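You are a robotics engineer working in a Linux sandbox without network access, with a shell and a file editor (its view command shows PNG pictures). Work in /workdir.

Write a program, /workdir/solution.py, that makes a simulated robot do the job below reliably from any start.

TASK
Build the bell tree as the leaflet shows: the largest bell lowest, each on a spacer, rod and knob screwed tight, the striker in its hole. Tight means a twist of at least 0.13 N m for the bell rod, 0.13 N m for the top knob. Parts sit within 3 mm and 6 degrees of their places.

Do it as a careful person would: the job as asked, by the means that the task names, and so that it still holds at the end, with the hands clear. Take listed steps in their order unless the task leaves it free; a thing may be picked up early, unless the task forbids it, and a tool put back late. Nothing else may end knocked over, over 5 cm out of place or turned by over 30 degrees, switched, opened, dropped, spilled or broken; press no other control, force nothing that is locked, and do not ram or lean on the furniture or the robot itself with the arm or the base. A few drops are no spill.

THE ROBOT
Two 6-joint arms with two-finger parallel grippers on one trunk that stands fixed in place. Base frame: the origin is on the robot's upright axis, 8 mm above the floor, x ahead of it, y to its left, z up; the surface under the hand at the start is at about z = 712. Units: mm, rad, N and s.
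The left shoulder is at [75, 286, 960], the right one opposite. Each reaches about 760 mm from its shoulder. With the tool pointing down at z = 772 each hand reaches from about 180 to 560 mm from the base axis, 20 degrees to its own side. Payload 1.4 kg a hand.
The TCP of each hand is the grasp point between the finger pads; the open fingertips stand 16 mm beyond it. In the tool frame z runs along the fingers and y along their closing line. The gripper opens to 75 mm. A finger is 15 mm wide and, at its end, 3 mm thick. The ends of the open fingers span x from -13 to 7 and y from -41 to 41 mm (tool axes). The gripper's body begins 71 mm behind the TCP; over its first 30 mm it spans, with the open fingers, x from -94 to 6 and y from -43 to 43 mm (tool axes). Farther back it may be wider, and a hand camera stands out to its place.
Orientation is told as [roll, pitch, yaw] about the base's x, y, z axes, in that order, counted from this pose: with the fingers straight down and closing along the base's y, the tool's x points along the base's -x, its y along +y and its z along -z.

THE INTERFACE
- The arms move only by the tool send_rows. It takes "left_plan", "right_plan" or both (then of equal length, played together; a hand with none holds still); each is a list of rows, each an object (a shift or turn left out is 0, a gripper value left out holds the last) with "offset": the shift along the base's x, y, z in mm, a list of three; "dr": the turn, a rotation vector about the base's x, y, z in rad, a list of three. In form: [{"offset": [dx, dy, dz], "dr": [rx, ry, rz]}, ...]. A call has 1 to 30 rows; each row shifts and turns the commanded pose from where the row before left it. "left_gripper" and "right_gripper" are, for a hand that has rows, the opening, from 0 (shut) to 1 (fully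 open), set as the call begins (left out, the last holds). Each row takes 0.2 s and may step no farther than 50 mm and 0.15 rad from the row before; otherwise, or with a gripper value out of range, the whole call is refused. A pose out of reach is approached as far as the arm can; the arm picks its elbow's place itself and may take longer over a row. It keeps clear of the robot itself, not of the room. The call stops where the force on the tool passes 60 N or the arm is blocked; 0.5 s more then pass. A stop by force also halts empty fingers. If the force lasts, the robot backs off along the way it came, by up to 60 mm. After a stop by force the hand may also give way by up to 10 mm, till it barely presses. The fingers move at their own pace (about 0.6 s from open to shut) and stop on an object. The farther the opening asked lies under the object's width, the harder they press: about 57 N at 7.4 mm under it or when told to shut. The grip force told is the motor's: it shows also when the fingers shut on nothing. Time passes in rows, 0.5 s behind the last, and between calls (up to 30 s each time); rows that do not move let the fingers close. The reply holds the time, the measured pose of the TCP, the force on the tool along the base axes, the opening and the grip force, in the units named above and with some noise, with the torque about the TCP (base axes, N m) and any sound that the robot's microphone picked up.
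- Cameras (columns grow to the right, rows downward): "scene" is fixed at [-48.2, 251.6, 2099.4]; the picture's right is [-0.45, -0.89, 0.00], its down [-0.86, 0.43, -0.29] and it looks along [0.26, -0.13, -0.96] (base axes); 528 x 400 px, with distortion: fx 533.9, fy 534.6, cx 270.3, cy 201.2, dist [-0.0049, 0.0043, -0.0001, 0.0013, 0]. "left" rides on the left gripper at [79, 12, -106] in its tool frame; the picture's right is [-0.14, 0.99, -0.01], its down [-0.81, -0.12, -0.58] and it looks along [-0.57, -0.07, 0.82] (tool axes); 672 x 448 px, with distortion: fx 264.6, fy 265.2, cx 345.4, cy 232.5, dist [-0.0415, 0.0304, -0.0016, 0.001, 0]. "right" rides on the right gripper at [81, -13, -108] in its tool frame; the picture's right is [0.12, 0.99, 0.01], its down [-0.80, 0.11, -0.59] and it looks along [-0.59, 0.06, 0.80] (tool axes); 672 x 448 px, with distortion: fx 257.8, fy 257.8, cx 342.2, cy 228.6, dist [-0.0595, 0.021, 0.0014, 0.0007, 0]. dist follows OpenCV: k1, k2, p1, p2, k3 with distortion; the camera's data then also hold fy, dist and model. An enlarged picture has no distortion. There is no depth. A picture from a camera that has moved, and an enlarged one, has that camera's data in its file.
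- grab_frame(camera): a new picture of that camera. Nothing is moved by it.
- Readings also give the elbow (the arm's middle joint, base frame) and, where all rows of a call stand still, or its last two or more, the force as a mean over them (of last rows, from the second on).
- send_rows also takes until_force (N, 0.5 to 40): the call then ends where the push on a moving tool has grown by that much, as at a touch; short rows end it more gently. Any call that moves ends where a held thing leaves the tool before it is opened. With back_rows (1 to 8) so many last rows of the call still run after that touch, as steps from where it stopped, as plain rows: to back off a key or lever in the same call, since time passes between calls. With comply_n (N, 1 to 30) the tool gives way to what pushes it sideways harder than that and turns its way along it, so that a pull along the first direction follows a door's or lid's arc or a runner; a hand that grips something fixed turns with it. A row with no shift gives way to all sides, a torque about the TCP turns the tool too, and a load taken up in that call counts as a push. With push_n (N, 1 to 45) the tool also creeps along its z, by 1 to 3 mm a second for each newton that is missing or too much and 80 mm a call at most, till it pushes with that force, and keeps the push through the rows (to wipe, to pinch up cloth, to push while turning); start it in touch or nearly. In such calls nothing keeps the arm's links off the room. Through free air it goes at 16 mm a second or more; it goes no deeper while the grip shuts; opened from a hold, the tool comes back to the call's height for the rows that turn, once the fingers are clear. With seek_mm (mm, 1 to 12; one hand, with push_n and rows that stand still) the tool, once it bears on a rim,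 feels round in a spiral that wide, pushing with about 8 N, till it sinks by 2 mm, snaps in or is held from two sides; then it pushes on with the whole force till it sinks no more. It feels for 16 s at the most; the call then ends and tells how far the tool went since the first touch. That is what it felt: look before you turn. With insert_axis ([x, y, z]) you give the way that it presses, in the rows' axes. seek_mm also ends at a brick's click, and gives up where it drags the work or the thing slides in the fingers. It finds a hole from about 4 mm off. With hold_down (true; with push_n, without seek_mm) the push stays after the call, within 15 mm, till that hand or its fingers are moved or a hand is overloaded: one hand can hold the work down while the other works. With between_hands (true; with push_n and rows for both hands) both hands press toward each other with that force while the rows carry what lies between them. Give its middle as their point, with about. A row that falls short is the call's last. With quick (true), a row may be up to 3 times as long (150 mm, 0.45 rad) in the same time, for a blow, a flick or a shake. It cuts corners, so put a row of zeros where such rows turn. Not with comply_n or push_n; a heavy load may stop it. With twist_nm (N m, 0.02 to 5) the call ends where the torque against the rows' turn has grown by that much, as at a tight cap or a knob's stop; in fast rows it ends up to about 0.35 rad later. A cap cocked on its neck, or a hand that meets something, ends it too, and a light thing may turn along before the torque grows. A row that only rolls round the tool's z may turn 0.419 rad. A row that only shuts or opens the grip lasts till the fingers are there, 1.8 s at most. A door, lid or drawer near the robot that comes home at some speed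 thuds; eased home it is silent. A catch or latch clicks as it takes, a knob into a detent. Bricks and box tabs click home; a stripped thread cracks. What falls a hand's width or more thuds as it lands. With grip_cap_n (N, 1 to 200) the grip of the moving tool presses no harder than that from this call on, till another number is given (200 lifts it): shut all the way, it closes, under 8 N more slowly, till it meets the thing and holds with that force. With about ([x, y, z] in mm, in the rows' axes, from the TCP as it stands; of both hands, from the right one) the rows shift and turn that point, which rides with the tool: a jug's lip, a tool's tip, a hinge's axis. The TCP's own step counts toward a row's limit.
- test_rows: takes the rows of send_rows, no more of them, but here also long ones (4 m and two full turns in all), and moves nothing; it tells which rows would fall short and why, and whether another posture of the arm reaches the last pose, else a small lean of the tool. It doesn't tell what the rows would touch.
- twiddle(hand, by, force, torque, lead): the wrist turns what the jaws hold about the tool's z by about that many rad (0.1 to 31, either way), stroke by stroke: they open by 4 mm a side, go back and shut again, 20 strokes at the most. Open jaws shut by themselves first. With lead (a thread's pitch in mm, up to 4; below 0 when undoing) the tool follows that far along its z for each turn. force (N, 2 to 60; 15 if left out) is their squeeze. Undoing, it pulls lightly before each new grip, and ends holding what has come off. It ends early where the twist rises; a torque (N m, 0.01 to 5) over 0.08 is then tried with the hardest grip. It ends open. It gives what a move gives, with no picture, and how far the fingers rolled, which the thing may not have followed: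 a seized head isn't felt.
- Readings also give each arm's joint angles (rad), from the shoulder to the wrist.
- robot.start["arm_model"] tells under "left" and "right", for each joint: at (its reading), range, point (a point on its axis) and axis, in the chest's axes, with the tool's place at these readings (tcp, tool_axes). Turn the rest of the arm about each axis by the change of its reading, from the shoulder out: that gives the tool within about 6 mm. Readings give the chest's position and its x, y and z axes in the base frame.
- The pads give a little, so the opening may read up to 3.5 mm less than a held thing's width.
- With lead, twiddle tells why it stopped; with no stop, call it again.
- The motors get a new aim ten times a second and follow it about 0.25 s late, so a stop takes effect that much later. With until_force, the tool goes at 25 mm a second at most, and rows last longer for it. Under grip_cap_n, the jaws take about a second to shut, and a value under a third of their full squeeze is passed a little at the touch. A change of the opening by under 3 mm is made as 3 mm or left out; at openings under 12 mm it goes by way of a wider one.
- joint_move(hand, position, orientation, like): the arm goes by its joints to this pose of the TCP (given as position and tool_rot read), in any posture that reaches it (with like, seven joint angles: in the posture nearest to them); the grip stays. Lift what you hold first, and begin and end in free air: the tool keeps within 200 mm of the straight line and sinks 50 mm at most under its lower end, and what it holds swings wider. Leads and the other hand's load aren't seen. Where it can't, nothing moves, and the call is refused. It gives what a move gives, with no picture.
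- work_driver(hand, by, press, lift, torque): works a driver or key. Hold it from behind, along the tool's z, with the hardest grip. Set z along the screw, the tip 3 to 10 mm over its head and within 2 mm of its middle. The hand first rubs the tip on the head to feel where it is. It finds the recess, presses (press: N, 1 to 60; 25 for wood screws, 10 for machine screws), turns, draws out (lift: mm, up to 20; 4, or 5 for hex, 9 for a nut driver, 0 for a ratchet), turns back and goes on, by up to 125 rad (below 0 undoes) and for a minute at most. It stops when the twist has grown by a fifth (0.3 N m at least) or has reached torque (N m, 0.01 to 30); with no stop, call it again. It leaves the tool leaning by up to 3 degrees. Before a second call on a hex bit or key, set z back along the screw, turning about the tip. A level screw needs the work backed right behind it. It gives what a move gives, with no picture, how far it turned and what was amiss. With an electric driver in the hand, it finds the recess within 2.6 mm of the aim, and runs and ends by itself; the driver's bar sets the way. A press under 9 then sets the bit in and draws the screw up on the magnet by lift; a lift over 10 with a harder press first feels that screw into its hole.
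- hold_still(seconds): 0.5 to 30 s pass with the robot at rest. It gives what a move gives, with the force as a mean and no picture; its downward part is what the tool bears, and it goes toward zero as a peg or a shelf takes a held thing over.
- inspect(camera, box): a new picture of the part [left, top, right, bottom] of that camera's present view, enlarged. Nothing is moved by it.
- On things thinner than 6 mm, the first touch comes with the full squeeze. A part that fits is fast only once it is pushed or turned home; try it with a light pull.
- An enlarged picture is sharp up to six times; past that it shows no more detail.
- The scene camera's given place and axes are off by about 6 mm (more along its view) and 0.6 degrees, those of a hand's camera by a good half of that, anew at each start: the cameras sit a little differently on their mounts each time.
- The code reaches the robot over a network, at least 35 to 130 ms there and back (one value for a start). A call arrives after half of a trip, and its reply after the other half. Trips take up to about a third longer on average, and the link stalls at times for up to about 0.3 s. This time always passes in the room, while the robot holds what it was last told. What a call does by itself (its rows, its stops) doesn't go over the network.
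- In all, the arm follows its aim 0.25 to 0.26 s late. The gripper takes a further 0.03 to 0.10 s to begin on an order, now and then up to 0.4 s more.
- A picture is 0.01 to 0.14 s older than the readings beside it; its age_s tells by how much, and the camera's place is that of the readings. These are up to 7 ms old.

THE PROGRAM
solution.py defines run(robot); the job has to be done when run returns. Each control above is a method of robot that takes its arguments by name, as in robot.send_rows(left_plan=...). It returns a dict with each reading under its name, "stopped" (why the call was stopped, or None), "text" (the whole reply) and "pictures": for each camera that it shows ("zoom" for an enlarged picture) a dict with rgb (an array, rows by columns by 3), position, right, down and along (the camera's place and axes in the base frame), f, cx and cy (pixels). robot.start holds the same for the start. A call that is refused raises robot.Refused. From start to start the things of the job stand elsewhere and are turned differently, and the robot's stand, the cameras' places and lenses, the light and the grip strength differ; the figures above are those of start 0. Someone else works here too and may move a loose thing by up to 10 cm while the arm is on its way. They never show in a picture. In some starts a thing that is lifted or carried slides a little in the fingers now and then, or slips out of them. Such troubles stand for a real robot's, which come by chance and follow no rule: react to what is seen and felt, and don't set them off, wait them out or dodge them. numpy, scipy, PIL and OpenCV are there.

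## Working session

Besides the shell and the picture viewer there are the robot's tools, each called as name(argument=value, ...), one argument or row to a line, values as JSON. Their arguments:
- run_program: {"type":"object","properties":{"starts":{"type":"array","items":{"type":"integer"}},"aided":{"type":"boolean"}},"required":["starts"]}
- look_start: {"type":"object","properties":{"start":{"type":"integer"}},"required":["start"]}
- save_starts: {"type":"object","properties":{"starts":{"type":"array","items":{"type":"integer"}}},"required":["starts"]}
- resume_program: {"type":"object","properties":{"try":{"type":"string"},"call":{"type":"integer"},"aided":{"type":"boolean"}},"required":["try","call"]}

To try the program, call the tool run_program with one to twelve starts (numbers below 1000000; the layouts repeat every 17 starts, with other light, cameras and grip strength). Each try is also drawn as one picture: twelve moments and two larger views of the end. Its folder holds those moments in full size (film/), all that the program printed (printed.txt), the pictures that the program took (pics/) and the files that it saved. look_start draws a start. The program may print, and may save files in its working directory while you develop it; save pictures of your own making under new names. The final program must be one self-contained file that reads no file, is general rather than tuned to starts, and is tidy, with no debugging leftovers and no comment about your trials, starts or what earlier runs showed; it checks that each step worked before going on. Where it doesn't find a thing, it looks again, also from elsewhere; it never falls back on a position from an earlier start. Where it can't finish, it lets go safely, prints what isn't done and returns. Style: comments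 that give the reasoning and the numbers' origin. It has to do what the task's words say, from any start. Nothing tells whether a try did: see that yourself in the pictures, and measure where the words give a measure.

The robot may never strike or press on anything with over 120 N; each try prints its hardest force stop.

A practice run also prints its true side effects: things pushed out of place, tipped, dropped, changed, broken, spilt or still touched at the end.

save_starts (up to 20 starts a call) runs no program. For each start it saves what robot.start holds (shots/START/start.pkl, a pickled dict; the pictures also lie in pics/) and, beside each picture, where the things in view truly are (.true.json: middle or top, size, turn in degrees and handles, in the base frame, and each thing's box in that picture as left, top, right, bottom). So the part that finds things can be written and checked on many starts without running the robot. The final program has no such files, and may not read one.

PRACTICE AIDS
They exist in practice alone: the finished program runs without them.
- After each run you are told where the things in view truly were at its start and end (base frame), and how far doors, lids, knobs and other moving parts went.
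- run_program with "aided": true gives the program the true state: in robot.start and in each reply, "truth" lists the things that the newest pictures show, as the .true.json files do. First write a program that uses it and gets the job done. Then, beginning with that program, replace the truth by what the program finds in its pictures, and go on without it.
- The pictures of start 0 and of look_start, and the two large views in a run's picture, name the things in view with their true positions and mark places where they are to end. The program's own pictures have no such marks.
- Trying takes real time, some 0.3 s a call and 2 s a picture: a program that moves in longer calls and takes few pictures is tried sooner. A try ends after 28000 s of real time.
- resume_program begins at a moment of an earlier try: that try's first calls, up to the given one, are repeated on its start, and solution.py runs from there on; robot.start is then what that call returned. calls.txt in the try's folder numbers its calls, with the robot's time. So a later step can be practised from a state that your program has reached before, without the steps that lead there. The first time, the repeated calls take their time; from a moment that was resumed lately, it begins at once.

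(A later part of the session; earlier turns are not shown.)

```bash
cd /workdir && cat src/i_build.py
```

```text
# ---------------------------------------------------------- building the tree

PITCH = 1.25            # of both threads (M8)
TIGHT = 0.22            # N m as read: the 0.13 asked for, and twice the scatter of the reading on top
RIB_ANGLE = np.pi / 6   # the knob and the rod's foot have twelve ribs
BELL_MOUTH = 14.5       # a bell's bore begins this high above its rim; there it rests on its spacer
ROD_FOOT = 22.0         # the height of the rod's foot, on which the first spacer rests
HOLE_DEPTH = 20.0
NUT_START = 1.8         # a nut that is on its thread sinks 3.5 mm before any turn; half of that tells that it is on
FINGER_DEPTH = 66.0     # from the pads to the gripper's body
UPRIGHT = np.radians(1.3)   # leaning less than this, the striker's middle is within 3 mm of its hole's axis
SWING = np.linspace(-1.3, 1.3, 53)      # angles through which a hand may swing round a thread


class Builder(Handling):
    """The steps of the leaflet. Each may be called again after a trouble, and goes on from how things are then."""

    ready = False

    def get_ready(self):
        """Survey the table, and choose for each hand a place to rest from which it has the whole tree in view."""
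        self.first_survey()
        points = self.stud.foot + np.outer([0, 230], UP)
        for arm in self.arms:
            self.park(self.use(arm))
            posts = (self.side_view(arm, points, ARM_FOOT[arm.other.hand], (1.0, 1.4), (far - 60, far))
                     for far in range(560, 380, -20))
            arm.rest = next((post for post in posts if post is not None), arm.rest)
        self.ready = True

    def mounted(self, thing):
        self.tree.append(thing)
        self.room.things = [other for other in self.room.things if not other.same_as(thing)] + [thing]

    def distrust(self, lost):
        lost.match, self.tree = 0.0, [thing for thing in self.tree if thing is not lost]

    def is_there(self, thing, views):
        return bool(views) and self.fit(thing, views, 6, 0.03).match > FAIR_MATCH

    def confirm(self, thing, arm):
        """Check that a picture shows a part at its place; if the first doesn't, it is looked at from elsewhere."""
        if not (self.is_there(thing, [arm.zoom(thing.at(10), 35)]) or self.is_there(thing, self.side_views(thing))):
            raise Lost(thing, "is not seen at its place")

    def found_in_place(self, thing):
        """A part that slipped out of the fingers over its place may have got there by itself."""
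        return self.second_try and self.holding() is None and self.is_there(thing, self.side_views(thing))

    def side_views(self, thing):
        return self.close_ups([(thing.at(10), 20)], slopes=(0.9, 1.35))[0]

    # Screwing. The wrist cannot point straight down out here, so the tilted hand swings round the thread's axis.

    def free_swing(self, arm, tool, centre, opening, gap):
        """The angles between which a hand is free to swing from this pose round an upright through `centre`."""
        joints, room = arm.reachable(np.array([turned(tool, a * UP, centre) for a in SWING]))
        blocked = (room < 0.1) | (arm.elbow_room(joints, opening, self.tree + [self.stud]) < gap)
        return (SWING[blocked & (SWING < 0.01)].max(initial=SWING[0]) + 0.05,
                SWING[blocked & (SWING > -0.01)].min(initial=SWING[-1]) - 0.05)

    def stroke(self, arm, tool, centre, start, end, opening, **options):
        """Set the fingers, then swing. Gives the twist that is read against a clockwise turn."""
        angles = np.r_[[start] * 3, np.linspace(start, end, int(abs(end - start) / 0.138) + 2)[1:], end]
        tools = np.array([turned(tool, a * UP, centre) for a in angles])
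        arm.send(arm.aims_for(arm.model.read_joints(tools)), opening, **options)
        return (arm.moment + np.cross(arm.tool[:3, 3] - centre, arm.force) / 1000)[2]

    def run_down(self, arm, tool, centre, opening, travel, twist, grip):
        """Screw a nut down by so many mm, stroke by stroke, or till the twist is reached, which is told. The thread
        hardly locks, so the fingers always open before the hand turns back; they end open."""
        low, high = self.free_swing(arm, tool, centre, opening, 1)
        if high - low < 0.25:
            raise OutOfReach("the hand has no room to turn")
        # On a tight nut the pads ride over its ribs, and between these the twist falls to almost nothing. It is read
        # only at a stroke's end, so the ends are spread over the way from one rib to the next.
        ends = itertools.cycle(low + min(RIB_ANGLE, high - low - 0.1) * np.array([0, 0.4, 0.8, 0.2, 0.6]))
        arm.load, arm.trim, start, friction = None, np.zeros(6), 0.0, 0.0
        while travel > 0:
            end = next(ends)
            # If the twist is still missing near the end, the pads are slipping: the last strokes grip harder.
            felt = self.stroke(arm, tool, centre, start, end, 0, grip_cap_n=grip if travel > 1 else 1.5 * grip)
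            advance = self.scale * PITCH * (start - end) / (2 * np.pi)
            tool, travel, start = shifted(tool, -advance * UP), travel - advance, high
            if felt - friction > twist:
                # The reading includes the joints' friction; the stroke's end with open fingers tells that alone.
                back = min(end + 0.25, high)
                self.stroke(arm, tool, centre, end, back, opening)
                friction = self.stroke(arm, tool, centre, back, end, opening)
                if felt - friction > twist:
                    return True
            self.stroke(arm, tool, centre, end, high, opening)
        return False

    def screw_on(self, shape, target, seat, best_tilt, spare, twist, grip):
        """Set a nut on its thread and screw it down to its seat and so much more, or till the twist is reached."""
        nut = Thing(shape, seat, UP, self.scale)
        if self.found_in_place(nut):
            self.mounted(nut)
            return False
        arm = self.fetch(shape, target, seat, best_tilt)
        self.insert(arm, target, 0, NUT_START)
        self.park(arm.other)
        centre, opening = apply(arm.tool, arm.load.foot), arm.load.width() + 13
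        travel = (target.top - seat)[2] - 2 * NUT_START + spare
        try:
            return self.run_down(arm, self.hold_at(arm, centre - UP, 0), centre, opening, travel, twist, grip)
        except Trouble as trouble:      # the pads may jump off a nut as it comes tight; it is then gripped anew
            print(f"While screwing on the {shape.name}, {trouble}")
            return False
        finally:
            self.mounted(nut)
            self.leave_nut(arm, opening)

    def leave_nut(self, arm, opening):
        """Rise, and where the rod is still between the fingers, draw back from it."""
        self.let_go(arm, APPROACH, opening)
        arm.line(shifted(arm.tool, self.step_back(arm.tool)))

    def step_back(self, tool):
        return -40 * unit(tool[:3, 2] * [1, 1, 0]) * (tool[2, 3] < self.tree[0].top[2])

    def tighten(self, nut, level, tilts):
        """Take hold of a nut that is on its thread, at this height on it, and screw it tight."""
        opening, choices = 2 * nut.radius + 12, []
        for arm, tilt, aside in itertools.product(self.arms, np.radians(tilts), (0, -0.4, 0.4, -0.8, 0.8)):
            rotation = tool_rotation(np.arctan2(*(nut.foot - ARM_FOOT[arm.hand])[1::-1]) + aside, tilt)
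            tool = pose(rotation, nut.at(level) - rotation @ PAD)
            low, high = self.free_swing(arm, tool, nut.foot, opening, 3)
            choices.append((min(-low, 0.6) + min(high, 0.3) - 0.2 * abs(aside), arm, tool))
        room, arm, tool = max(choices, key=lambda choice: choice[0])
        if room < 0.1:
            raise Trouble(f"no hand has room to tighten the {nut.shape.name}")
        above = shifted(tool, APPROACH * UP)
        self.use(arm).travel(shifted(above, self.step_back(above)), opening)
        seen = self.fit(nut, [arm.zoom([nut.foot, nut.at(30)], 20)], 9, 0.004)
        if seen.match < FAIR_MATCH:
            self.confirm(nut, arm.other)
            raise Trouble(f"the {arm.hand} camera does not show the {nut.shape.name}")
        try:
            tool = shifted(tool, seen.foot - nut.foot)
            arm.line(shifted(tool, 30 * UP))
            arm.line(tool, 8)
            arm.settle(tool, 1.2, 1.5, PAD)
            if not self.run_down(arm, tool, seen.foot, opening, max((seen.foot - nut.foot)[2], 0) + 3, TIGHT, GRIP):
                raise Trouble(f"the {nut.shape.name} does not come tight")
        finally:
            self.leave_nut(arm, opening)

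    # The steps.

    def mount_rod(self):
        if not self.tree:
            self.screw_on(ROD, self.stud, self.stud.foot, SIDE_ON + 0.05, 0.5, 0.12, HARDEST_GRIP)
        # The pads slip on the thin shaft at about the twist asked for, so the foot is gripped for the last bit.
        self.tighten(self.tree[0], 20, (60, 58))

    def thread_on(self, shape):
        rod, below = self.tree[0], self.tree[-1]
        mouth = self.scale * BELL_MOUTH * (shape in BELLS)
        ring = Thing(shape, (rod.at(self.scale * ROD_FOOT) if below is rod else below.top) - mouth * UP, UP, self.scale)
        if not self.found_in_place(ring):
            deepest = max(ring.foot, rod.top - 100 * UP, key=lambda point: point[2])
            # The more the hand is tilted, the farther the rod's tip can pass between the fingers.
            arm = self.fetch(shape, rod, deepest, np.interp((rod.top - ring.foot)[2], (80, 130), (0.5, 0.85)))
            top = self.insert(arm, rod, mouth, 5)
            tilt = min(angle(arm.load.axis, -UP), SIDE_ON)
            way_down = FINGER_DEPTH / np.cos(tilt) - 8 + (PAD - arm.load.foot) @ arm.load.axis
            with contextlib.suppress(OutOfReach):
                arm.line(self.hold_at(arm, top - min(way_down, (rod.top - deepest)[2]) * UP, 0), 10)
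            self.let_go(arm, top[2] + 30 - apply(arm.tool, PAD)[2])
            self.confirm(ring, arm.other)
        self.mounted(ring)

    def mount_knob(self):
        fresh = self.tree[-1].shape is not KNOB
        if not (fresh and self.screw_on(KNOB, self.tree[0], self.tree[-1].top, 0.55, 5, TIGHT, GRIP)):
            self.tighten(self.tree[-1], 12, (25, 35, 45, 55))
        self.confirm(self.tree[-1], max(self.arms, key=lambda arm: norm(arm.tool[:3, 3] - self.tree[-1].foot)))

    def leans(self, arm, striker, limit):
        views = [camera.zoom([striker.at(20), striker.at(95)], 14) for camera in (arm, arm.other)]
        return self.locate(striker, views, 10, 0.06, 70) and angle(striker.axis, UP) > limit

    def hang_upright(self, arm, striker, rotation):
        """Held lightly, the striker turns between the pads while the hand is shifted till both cameras see it upright.
        It is lifted a little, since a foot that is pressed down would kick it over when the pads come off."""
        arm.send([arm.aim] * 10, 0, grip_cap_n=LIGHT_GRIP)
        height = apply(arm.tool, PAD)[2] + 2.5
        for limit in (0, *[UPRIGHT / 2] * 4):
            if not self.leans(arm, striker, limit):
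                break
            grip = apply(arm.tool, PAD) + (UP - striker.axis) * (height - striker.foot[2])
            tool = pose(rotation, [*grip[:2], height] - rotation @ PAD)
            arm.line(tool, 2)
            arm.settle(tool, 0.6, 1.2, PAD)

    def stand_up(self, arm, striker):
        """The hole lets the striker lean by up to 7 degrees, so it is stood on its flat end. Opening the fingers
        jolts the hand and may tip it, so they open only a little at first, and it is looked at before they leave."""
        arm.load, closing = None, arm.tool[:3, 1]
        rotation = turn_onto(closing, closing * [1, 1, 0]) @ arm.tool[:3, :3]
        for _ in range(6):
            self.hang_upright(arm, striker, rotation)
            arm.send([arm.aim] * 10, striker.width() + 2)
            arm.send([arm.aim] * 10, striker.width() + 12)
            if not self.leans(arm, striker, UPRIGHT):
                break
            arm.line(grasp_pose(striker, rotation), 3)
        self.let_go(arm, 70, striker.width() + 18)

    def hole_floor(self):
        return self.hole.top - self.scale * HOLE_DEPTH * UP

    def seat_striker(self):
        striker = Thing(STRIKER, self.hole_floor(), UP, self.scale)
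        if not (self.second_try and self.holding() is None and self.find_slender(striker)):
            for loose in self.loose_things(STRIKER):
                self.find_slender(loose)
            arm = self.fetch(STRIKER, self.hole, striker.foot, 0.5)
            self.watch(arm, self.hole)      # from the other hand's resting place the tree may hide the hole
            top = self.insert(arm, self.hole, 0, 4, 0.4, (0.35, 0.6))
            self.bring(arm, top - (HOLE_DEPTH - 7) * UP, 0, 0.8)
            arm.line(self.hold_at(arm, top - (self.scale * HOLE_DEPTH + 2.5) * UP, 0), 3)
            self.stand_up(arm, striker)
        self.mounted(striker)

    def finish_striker(self):
        if self.tree[-1].shape is not STRIKER:
            self.seat_striker()
        striker = self.tree[-1]
        for _ in range(4):
            striker.foot, striker.axis = self.hole_floor(), UP
            if not self.find_slender(striker) or norm(striker.foot - self.hole_floor()) > 8:
                raise Lost(striker, "is not seen in its hole")
            if angle(striker.axis, UP) < UPRIGHT:
                return
            grasp = self.plan_grasp(striker)
            if grasp:
                self.watch(self.grip(striker, grasp, LIGHT_GRIP), self.hole)
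                self.stand_up(grasp.arm, striker)
        raise Trouble("the striker leans in its hole")

    def steps(self):
        rings = [(f"the {name}", functools.partial(self.thread_on, shape))
                 for bell in BELLS for name, shape in ((f"{bell.name}'s spacer", SPACER), (bell.name, bell))]
        return [("finding the parts", self.get_ready), ("the rod", self.mount_rod), *rings,
                ("the knob", self.mount_knob), ("the striker", self.finish_striker)]

    def empty_hands(self):
        """Put down what a hand holds, and take both hands out of the way."""
        for arm in self.arms:
            if arm.clearance(arm.joints)[0] < 5:
                with contextlib.suppress(OutOfReach):
                    arm.line(shifted(arm.tool, APPROACH * UP), 10)
            if arm.load is not None:
                self.put_down(arm)
        for arm in sorted(self.arms, key=lambda arm: arm.side * arm.tool[1, 3]):
            self.park(arm)

    def attempt(self, step, tries=6):
        """After a trouble the hands are emptied, the table is looked over afresh, and the step is tried again."""
        for count in range(1, tries + 1):
            try:
                self.second_try = count > 1
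                if self.second_try:
                    self.empty_hands()
                    if self.ready:
                        self.survey_again()
                return step()
            except Trouble as trouble:
                if count == tries:
                    raise
                print(f"Trying again: {trouble}.")
                if isinstance(trouble, Lost):
                    self.distrust(trouble.thing)


def run(robot):
    builder = Builder(robot)
    steps = builder.steps()
    try:
        builder.raise_hands()
        while steps:
            builder.attempt(steps[0][1])
            del steps[0]
        print("The bell tree is built: rod and knob are tight, and the striker stands in its hole.")
    except Exception as trouble:    # whatever went wrong, the hands are still to be emptied and cleared
        print(f"Giving up: {trouble}. Not done: {', '.join(name for name, _ in steps)}.")
    try:
        builder.empty_hands()
    except (Trouble, robot.Refused) as trouble:
        print(f"The hands could not be cleared: {trouble}.")
```

```bash
cd /workdir && cat src/h_hands.py
```

```text
# ------------------------------------------------------ gripping and carrying

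PAD = np.array([0.0, 0.0, 8.0])     # the middle of the pads' flat ends, which is put on a part's axis
FINGERTIP_CORNERS = box_corners((FINGER_FRONT, FINGER_SECTIONS[0][1]), [0], [FINGER_SECTIONS[0][0]])
YAWS = np.radians(np.arange(-180, 180, 7.5))
TILTS = np.radians(np.arange(-60, 81, 5))
LOW_TILTS = np.radians((-22, 42))   # tilted much farther, the fingers' backs or the camera meet a level ground
SIDE_ON = np.radians(62)            # tilted this far, a rod through the pads passes by the gripper's body
APPROACH = 50.0
HOVER = 13.0                        # at this height a held thing and its target are still apart in the pictures
ASTRAY = 3.2                        # pushed farther aside than the chamfers reach, a part has slid off its target
GRIP = 30.0                         # N; with it the pads slip on a nut at about 0.4 N m, which spares the thread
LIGHT_GRIP = 1.0                    # just bears the striker, and lets it turn between the pads
HARDEST_GRIP = 100.0
USELESS = -9.0                      # the merit of a grasp or posture that will not do

Grasp = collections.namedtuple("Grasp", "merit arm way rotation opening", defaults=[None] * 4)


class Lost(Trouble):
    """A thing is not where or what it was taken to be."""

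    def __init__(self, thing, finding):
        super().__init__(f"the {thing.shape.name} {finding}")
        self.thing = thing


def grasp_pose(thing, rotation):
    """Tool poses, turned like this, with the pads on a thing's sides and the fingertips just off the ground."""
    def kept_off(tool, direction, spare):
        low = (apply(tool, FINGERTIP_CORNERS) @ direction).min(-1) - thing.lowest(direction)
        return shifted(tool, np.multiply.outer(np.maximum(spare - low, 0), direction))

    side_on = angle(rotation[..., 2], -thing.axis) > SIDE_ON
    level = {ROD: np.where(side_on, 75, thing.height - 35), STRIKER: 100 * thing.scale}.get(thing.shape, 10)
    tool = pose(rotation, thing.foot + np.multiply.outer(level, thing.axis) - rotation @ PAD)
    # Only the lower 9 mm of a bell are upright, so there the fingers have to go right down. A spacer and the knob
    # are taken near their tops, since a finger would else hide them from the other hand's camera.
    bare_foot = {SPACER: 6.0, KNOB: 4.0}
    if not thing.lying:
        return kept_off(tool, thing.upward, bare_foot.get(thing.shape, 1.5))
    if thing.shape in bare_foot and np.all(np.abs(rotation[..., 1] @ thing.axis) < 0.7):
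        tool = kept_off(tool, thing.axis, bare_foot[thing.shape])
    return kept_off(tool, UP, max(1.5, thing.width(UP) / 2 - 5.5))


def lifted(tool, by):
    """Raise a hand as steeply as it can without moving along its closing line."""
    return shifted(tool, by * unit(UP - tool[..., :3, 1] * tool[..., 2:3, 1]))


def slant_of(load):
    """The tilt of a hand that holds this load upright."""
    return np.arctan2(-load.axis[0], -load.axis[2])


def as_set_down(load):
    """A load's pose in the fingers once it rests on the mat. What the hand cannot tilt far enough for is set down
    on its edge, and tips flat from there."""
    quarter_turns = [0] if load.shape in BELLS else [-1, 1] if load.shape is STRIKER else [-1, 0, 1]
    tilts = slant_of(load) + np.pi / 2 * np.array(quarter_turns)
    short = 0 if load.shape is ROD else min(np.clip(tilts, *LOW_TILTS) - tilts, key=abs)
    return load.carried(turned(pose(), [0, short, 0], PAD if load.slender else load.middle))


def carry_pose(load, goal, rotation):
    """Tool poses, turned as nearly as can be like this, that bring a held thing to its goal."""
    now = rotation @ load.axis
    rotation = turn(unit(np.cross(now, goal.axis)) * angle(now, goal.axis)[..., None]) @ rotation
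    return pose(rotation, goal.foot - rotation @ load.foot)


def ease(joints, room):
    """How good a posture is: up to 1 for room in the joints, less with the wrist far from straight."""
    return np.where(room > 0.06, np.minimum(room / 0.2, 1) - 0.15 * np.abs(joints[..., 4:]).sum(-1), -np.inf)


class Handling(Workshop):
    """Takes parts and brings them somewhere."""

    second_try = False      # whether the present step has failed before

    def plan_carry(self, arm, load, goals):
        """The best tool rotation with which to take a held thing through these goals, and its merit."""
        rotations = turn(YAWS[:, None] * goals[0].axis) @ turn_onto(load.axis, goals[0].axis)
        joints, room = arm.reachable(np.array([carry_pose(load, goal, rotations) for goal in goals]))
        merit = ease(joints, room).min(0) - 5 * np.abs(rotations[:, 2, 1])      # the closing line should be level
        best = None, USELESS
        for k in np.argsort(-merit):
            if merit[k] > best[1]:
                gap = arm.elbow_room(joints[:, k], load.width() + 10, self.tree[:1] + [self.stud]).min()
                wanted = 10 if load.shape is STRIKER else 6     # the finished tree rocks at a touch
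                total = merit[k] - 0.25 * max(wanted - gap, 0)
                if gap > 3 and total > best[1]:
                    best = rotations[k], total
        return best

    def plan_grasp(self, thing, goals=(), best_tilt=0.4):
        """The grasp that serves best both to take a thing and to bring it to its goals, if there is any."""
        def for_room(gap):
            return np.interp(gap, (0, 5, 10), (0, 3, 3 + thing.slender))

        best = Grasp(USELESS)
        turned_round = Thing(thing.shape, thing.top, -thing.axis, thing.scale)
        ways = [thing, turned_round] if thing.shape is SPACER and thing.lying else [thing]
        # From all sides a standing thing lies alike in the fingers; a lying one is taken by its sides or its ends.
        sides = np.arctan2(*thing.axis[1::-1]) + np.pi / 2 * np.arange(4)[:, None] if thing.lying else [YAWS]
        arms = enumerate(self.arms_by_nearness(thing.foot))
        for (far, arm), way, yaws, tilt in itertools.product(arms, ways, sides, TILTS):
            tools = grasp_pose(way, turn_onto(UP, way.upward) @ tool_rotation(yaws, tilt))
            load = way.carried(inverse(tools[0]))
            slant = slant_of(load) if goals else tilt
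            # The hand's camera has to see the held thing's foot, and what is under it.
            if load.width() > FULL_OPENING - 12 or (goals and (abs(load.axis[1]) > 0.7 or not 0.1 < slant < 1.8)):
                continue
            joints, room = arm.reachable(np.array([lifted(tools, up) for up in (4, 25, APPROACH)]))
            merit = ease(joints, room).min(0) - 0.6 * far - 1.5 * abs(slant - best_tilt)
            if self.second_try:     # so as not to fail in the same way again
                merit -= 0.7 * arm.random.random() + 0.4 * arm.random.random(len(yaws))
            if goals and merit.max() + 1 + for_room(np.inf) > best.merit:
                rotation, gain = self.plan_carry(arm, load, goals)
                merit += -np.inf if rotation is None else gain
            for spare, price in ((12, 0), (7, 0.8)):
                some = np.nonzero(merit + for_room(np.inf) - price > best.merit)[0]
                if len(some):
                    opening = load.width() + spare
                    gap = arm.elbow_room(joints[:, some].reshape(-1, 6), opening, [thing]).reshape(3, -1).min(0)
                    total = np.where(gap > 1 - 1.5 * self.second_try, merit[some] - price + for_room(gap), USELESS)
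                    if total.max() > best.merit:
                        best = Grasp(total.max(), arm, way, tools[some[total.argmax()], :3, :3], opening)
        return best if best.arm else None

    def behind_beam(self, arm, tool, thing):
        """Close to the robot, its beam comes between the hand's camera and the fingertips."""
        sight = np.linspace(arm.outlook(tool).place, thing.middle, 40)
        return (self.room.beam.distance(sight) < np.linspace(2, thing.radius + 4, 40)).any()

    def look_at(self, arm, thing):
        """Correct a thing's pose by one enlarged picture, from where the hand is."""
        pivot = np.clip((apply(arm.tool, PAD) - thing.foot) @ thing.axis, 10, thing.height - 9)
        view = arm.zoom([thing.at(max(pivot - 80, 0)), thing.at(pivot + 10)], thing.radius + 8)
        lean = 0.1 if thing.lying else {ROD: 0.004, SPACER: 0.004}.get(thing.shape, 0.02)
        return self.locate(thing, [view], 9, lean, pivot)

    def grip(self, thing, grasp, force=GRIP):
        """Close the fingers on a thing, looking at it again at each stage of the way down."""
        _, arm, way, rotation, opening = grasp
        thing.foot, thing.axis, width = way.foot, way.axis, way.width(rotation[:, 1])
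        rise = APPROACH * (3 if thing.shape is ROD and not thing.lying else 1)
        above = lifted(grasp_pose(thing, rotation), rise)
        hidden = self.behind_beam(arm, above, thing)
        there = hidden and self.locate(thing, self.close_ups([(thing.at(10), thing.radius)], arm=arm)[0], 9, 0.1)
        self.use(arm).travel(above, opening)
        if not (there if hidden else self.look_at(arm, thing)):
            raise Lost(thing, "is no longer where it was")
        if rise > APPROACH:
            arm.line(lifted(grasp_pose(thing, rotation), APPROACH))
            self.look_at(arm, thing)
        tool = grasp_pose(thing, rotation)
        arm.line(lifted(tool, 24))
        arm.settle(lifted(tool, 24), (opening - width) / 4, 8, PAD)
        arm.line(tool, 6)
        if not self.behind_beam(arm, tool, thing):
            self.look_at(arm, thing)        # from so low it may not show well; then the fingers tell if it is there
        arm.settle(grasp_pose(thing, rotation), 2, 1.2 if thing.shape in BELLS or thing.lying else 2.2, PAD)
        arm.send([arm.aim] * (4 if force > 8 else 10), 0, grip_cap_n=force)     # a light grip closes slowly
        closed = arm.opening
        if not -3.5 < closed - width < 1.5:
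            self.let_go(arm, rise, opening)
            raise Lost(thing, f"is {width:.1f} mm wide, but the fingers closed to {closed:.1f} mm")
        return arm

    def pick(self, thing, grasp):
        arm = self.grip(thing, grasp)
        self.room.things.remove(thing)
        load = thing.carried(inverse(arm.tool))
        centred = [1, abs(load.axis[1]) > 0.7, 1]       # the pads centre what they take by its sides
        arm.load = Thing(load.shape, load.foot * centred, load.axis * centred, load.scale)
        arm.line(lifted(arm.tool, APPROACH), 10)
        arm.trim = joint_angles(arm.hand, arm.aim) - arm.joints
        return arm

    def let_go(self, arm, rise, opening=None):
        """Stop pressing, open the fingers a little and draw them up off the thing."""
        arm.load, arm.trim = None, np.zeros(6)
        arm.send(arm.aims_for(np.array([arm.joints] * 3)), opening or arm.opening + 13)
        arm.line(shifted(arm.tool, rise * UP), 12)

    def free_places(self, arm, load):
        """Poses on the mat, well off all else, in which a hand can put this load down, each with the tool's pose."""
        mat = self.room.mat
        for _ in range(1500):
            spot = apply(mat.frame, [*arm.random.uniform(-1, 1, 2) * (mat.half - 40), 0])
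            standing = load.shape in BELLS or (load.shape is not STRIKER and arm.random.random() < 0.3)
            axis = UP if standing else unit([*arm.random.normal(size=2), 0])
            place = Thing(load.shape, spot - load.height / 2 * axis, axis, load.scale)
            place.foot += (mat.top - place.lowest(UP)) * UP
            along = np.linspace(place.foot, place.top, 2 + 8 * load.slender) * [1, 1, 0] + (mat.top + 10) * UP
            apart = self.room.distance(along, [mat, self.room.table]).min() - load.radius
            if mat.beyond(along).max() < -25 and apart > 35:
                rotation, _ = self.plan_carry(arm, load, [place.carried(pose(place=up * UP)) for up in (APPROACH, 8)])
                if rotation is not None and abs(rotation[2, 1]) < 0.2:
                    yield place, carry_pose(load, place, rotation)

    def put_down(self, arm, goals=(), best_tilt=0.4):
        """Put the load down at a free place: of some, the one from which it is best taken on to its goals."""
        def merit(choice):
            grasp = self.plan_grasp(choice[0], goals, best_tilt)
            return grasp.merit if grasp else USELESS

        choices = list(itertools.islice(self.free_places(arm, as_set_down(arm.load)), 40 if goals else 5))
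        if not choices:
            raise Trouble(f"there is no free place for the {arm.load.shape.name}")
        place, flat = max(choices, key=merit)
        touching = shifted(flat, (place.lowest(UP) - arm.load.carried(flat).lowest(UP)) * UP)
        tool = flat if place.slender else touching      # only a long lever turns a thing between the pads
        self.use(arm).travel(shifted(touching, APPROACH * UP))
        arm.line(shifted(tool, 8 * UP), 8)
        arm.settle(shifted(tool, 8 * UP), 2, 2.5, PAD)
        arm.line(shifted(tool, -3 * UP), 3)
        self.room.things.append(place)
        self.let_go(arm, APPROACH + max(0, (place.top - tool[:3, 3])[2]))

    def side_view(self, arm, points, other_eye, slopes, distances):
        """A pose from which a hand's camera sees these points from its own side, across the other one's view."""
        def across(toward):
            level = unit(toward * [1, 1, 0])
            return (np.abs(level @ unit((other_eye - points[0]) * [1, 1, 0])) < 0.6) & (arm.side * level[..., 1] > 0.3)

        return arm.viewpoint(points, slopes, distances, across)

    def watch(self, arm, target):
        """Bring the other hand's camera close, to where nothing hides a target's top and what is held over it."""
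        points = target.top + np.outer([0, 55 if target is self.hole else HOVER], UP)
        post = self.side_view(arm.other, points, arm.outlook().place, (0.7, 1.2), (280, 420))
        if post is not None:
            arm.other.travel(post)

    def sight_load(self, arm, view, mouth):
        """The held thing as a picture shows it. It may have slid or turned in the fingers, which is noted."""
        expected, own_camera = arm.load.carried(arm.tool), view.hand == arm.hand
        if not (own_camera or expected.slender):
            # The two arms disagree by some millimetres, as much as shows of a small part beyond the fingers.
            # So the picture is first moved to match; only then do the fingers hide the right edges.
            miss = search([expected], [view], expected.foot, 10, 0, [arm])[0].foot - expected.foot
            view.frame, view.tool = shifted(view.frame, -miss), shifted(view.tool, -miss)
        for reach, lean, enough in ((8, 0.04, GOOD_MATCH if own_camera else FAIR_MATCH), (16, 0.2, GOOD_MATCH)):
            held = self.fit(expected, [view], reach, lean, mouth)
            if held.match > enough:
                if held.slender:        # a thin shaft tells nothing of depth, only the plane that it lies in
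                    ray, across = unit([held.foot - view.place, np.cross(held.axis, held.foot - view.place)])
                    held.foot += ray * (ray @ (expected.foot - held.foot))
                    held.axis = unit(expected.axis - across * (across @ expected.axis))
                # The other camera tells its direction well, but its place only as well as the two arms agree.
                swung = expected.carried(turned(pose(), np.cross(expected.axis, held.axis), apply(arm.tool, PAD)))
                arm.load = (held if own_camera else swung).carried(inverse(arm.tool))
                return held
        return None

    def sight_gap(self, arm, camera, target, mouth):
        """The way from a target's top to the held thing's mouth as one camera sees it, with its covariance."""
        # The rod's bright tip hardly shows against the wall; a part that sits close under it serves as a mark too.
        marks = [target] + [part for part in self.tree[1:][-1:] if norm(part.top - target.top) < 45]
        view = camera.zoom([marks[-1].top - 15 * UP, apply(arm.tool, arm.load.at(22))], max(arm.load.radius, 12) + 6)
        held = self.sight_load(arm, view, mouth)
        if held is None:
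            return None
        for mark in marks:
            seen = self.fit(mark, [view], 8, 0.004, mark.height, [held])
            if seen.match > FAIR_MATCH:
                depth = 0.015 * (seen.top - view.place)     # told by size alone, so to a percent or two
                return (held.at(mouth) - seen.top + mark.top - target.top,
                        held.doubt + seen.doubt + np.outer(depth, depth) + 0.15 ** 2 * np.eye(3))
        return None

    def hold_at(self, arm, point, mouth):
        """The tool pose, turned as now, that holds the load upright with its mouth at a point."""
        return carry_pose(arm.load, arm.load.upright(point - mouth * UP), arm.tool[:3, :3])

    def bring(self, arm, point, mouth, within):
        tool = self.hold_at(arm, point, mouth)
        arm.line(tool, 7)
        arm.settle(tool, within, 2.5, arm.load.at(mouth))

    def align(self, arm, target, mouth, within):
        """Bring the held thing's mouth (a height on its axis) over a target's top, and give that top's place as
        this arm reckons. Each camera shows both at once, so what is left of the arms' errors drops out."""
        top, doubt = target.top, 4.0 ** 2 * np.eye(3)
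        for _ in range(5):
            self.bring(arm, top + (mouth + HOVER) * UP, mouth, within)
            sights = [self.sight_gap(arm, camera, target, mouth) for camera in (arm.other, arm)]
            held = arm.load.carried(arm.tool)
            known = held.at(mouth) - top, doubt + 0.8 ** 2 * np.eye(3)      # a move adds the joints' play
            gaps = [known, *filter(None, sights)]
            doubt = inverse(sum(inverse(own) for _, own in gaps))
            gap = doubt @ sum(inverse(own) @ gap for gap, own in gaps)
            top = held.at(mouth) - gap
            if all(sights) and norm(gap[:2]) < 2.5 * within and angle(held.axis, UP) < 0.03:
                break
            if not sights[0]:
                self.watch(arm, target)
        if np.trace(doubt[:2, :2]) > 4.0 ** 2:
            raise Trouble(f"neither camera shows the {arm.load.shape.name} over the {target.shape.name}")
        return top

    def insert(self, arm, target, mouth, depth, within=0.7, sways=(0.5, 1.2, 2.0)):
        """Lower the held thing onto or into a target, till its mouth is this deep; gives the target's top."""
        for _ in range(6):
            top = self.align(arm, target, mouth, within)
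            self.bring(arm, top + 4.5 * UP, mouth, within)
            arm.line(self.hold_at(arm, top - (2 * depth + 2.5) * UP, mouth), 3)
            # If it rests on the rim: press lightly, and push it round in growing circles till it slips in.
            for sway in (*sways, None):
                off = apply(arm.tool, arm.load.at(mouth)) - top
                if norm(off[:2]) > ASTRAY:
                    break
                if off[2] < -depth:
                    return top
                if sway:
                    self.wiggle(arm, self.hold_at(arm, top - 2 * UP, mouth), arm.load.at(mouth), sway)
            arm.line(self.hold_at(arm, top + (mouth + HOVER + 6) * UP, mouth), 6)
        raise Trouble(f"the {arm.load.shape.name} does not go onto the {target.shape.name}")

    def wiggle(self, arm, tool, point, sway):
        """Two rounds of a sideways push that grows to `sway` newtons, while pressing down with 1.5."""
        push = sway * np.r_[np.linspace(0.4, 1, 14), 0, 0]
        around = 0.9 * np.arange(len(push))
        forces = np.column_stack([push * np.cos(around), push * np.sin(around), np.full(len(push), -1.5)])
        joints = arm.model.read_joints(tool)
        arm.send(arm.aims_for(joints + arm.lead(joints, point, forces)))

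    def holding(self):
        return next((arm for arm in self.arms if arm.load is not None), None)

    def take_one(self, goals, best_tilt):
        """Of like things the one nearest to the robot goes first, since that clears the way to the others.
        One that lies awkwardly is first put where it can be taken better."""
        shape = goals[0].shape
        for _ in range(4):
            things = sorted(self.loose_things(shape), key=lambda thing: (thing.lying, thing.foot[0]))
            if shape in BELLS and things and things[0].axis[2] < -0.6:
                raise Trouble(f"the {shape.name} lies on its back, and a hand cannot tilt far enough to turn it over")
            for wanted, thing in itertools.product((goals, ()), things):
                # A knob on its head is taken with the hand well tilted, so that tilting back lays it on its side.
                grasp = self.plan_grasp(thing, wanted, best_tilt if wanted else 0.9 if thing.axis[2] < -0.6 else 0.2)
                if grasp and wanted:
                    return self.pick(thing, grasp)
                if grasp:
                    self.put_down(self.pick(thing, grasp), goals, best_tilt)
                    break
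            else:
                break
        raise Trouble(f"no hand can get at the {shape.name}" if things else f"no {shape.name} has been found")

    def fetch(self, shape, target, last, best_tilt):
        """Take a loose thing and hold it upright over a target, in a posture that also brings its foot to `last`."""
        goals = [Thing(shape, foot, UP, self.scale) for foot in (target.top + 40 * UP, last + 4 * UP)]
        arm = self.holding() or self.take_one(goals, best_tilt)
        rotation, _ = self.plan_carry(arm, arm.load, goals)
        if rotation is None:
            raise Trouble(f"the {shape.name} cannot be brought to its place as it lies in the fingers")
        self.use(arm).travel(carry_pose(arm.load, goals[0], rotation))
        return arm
```

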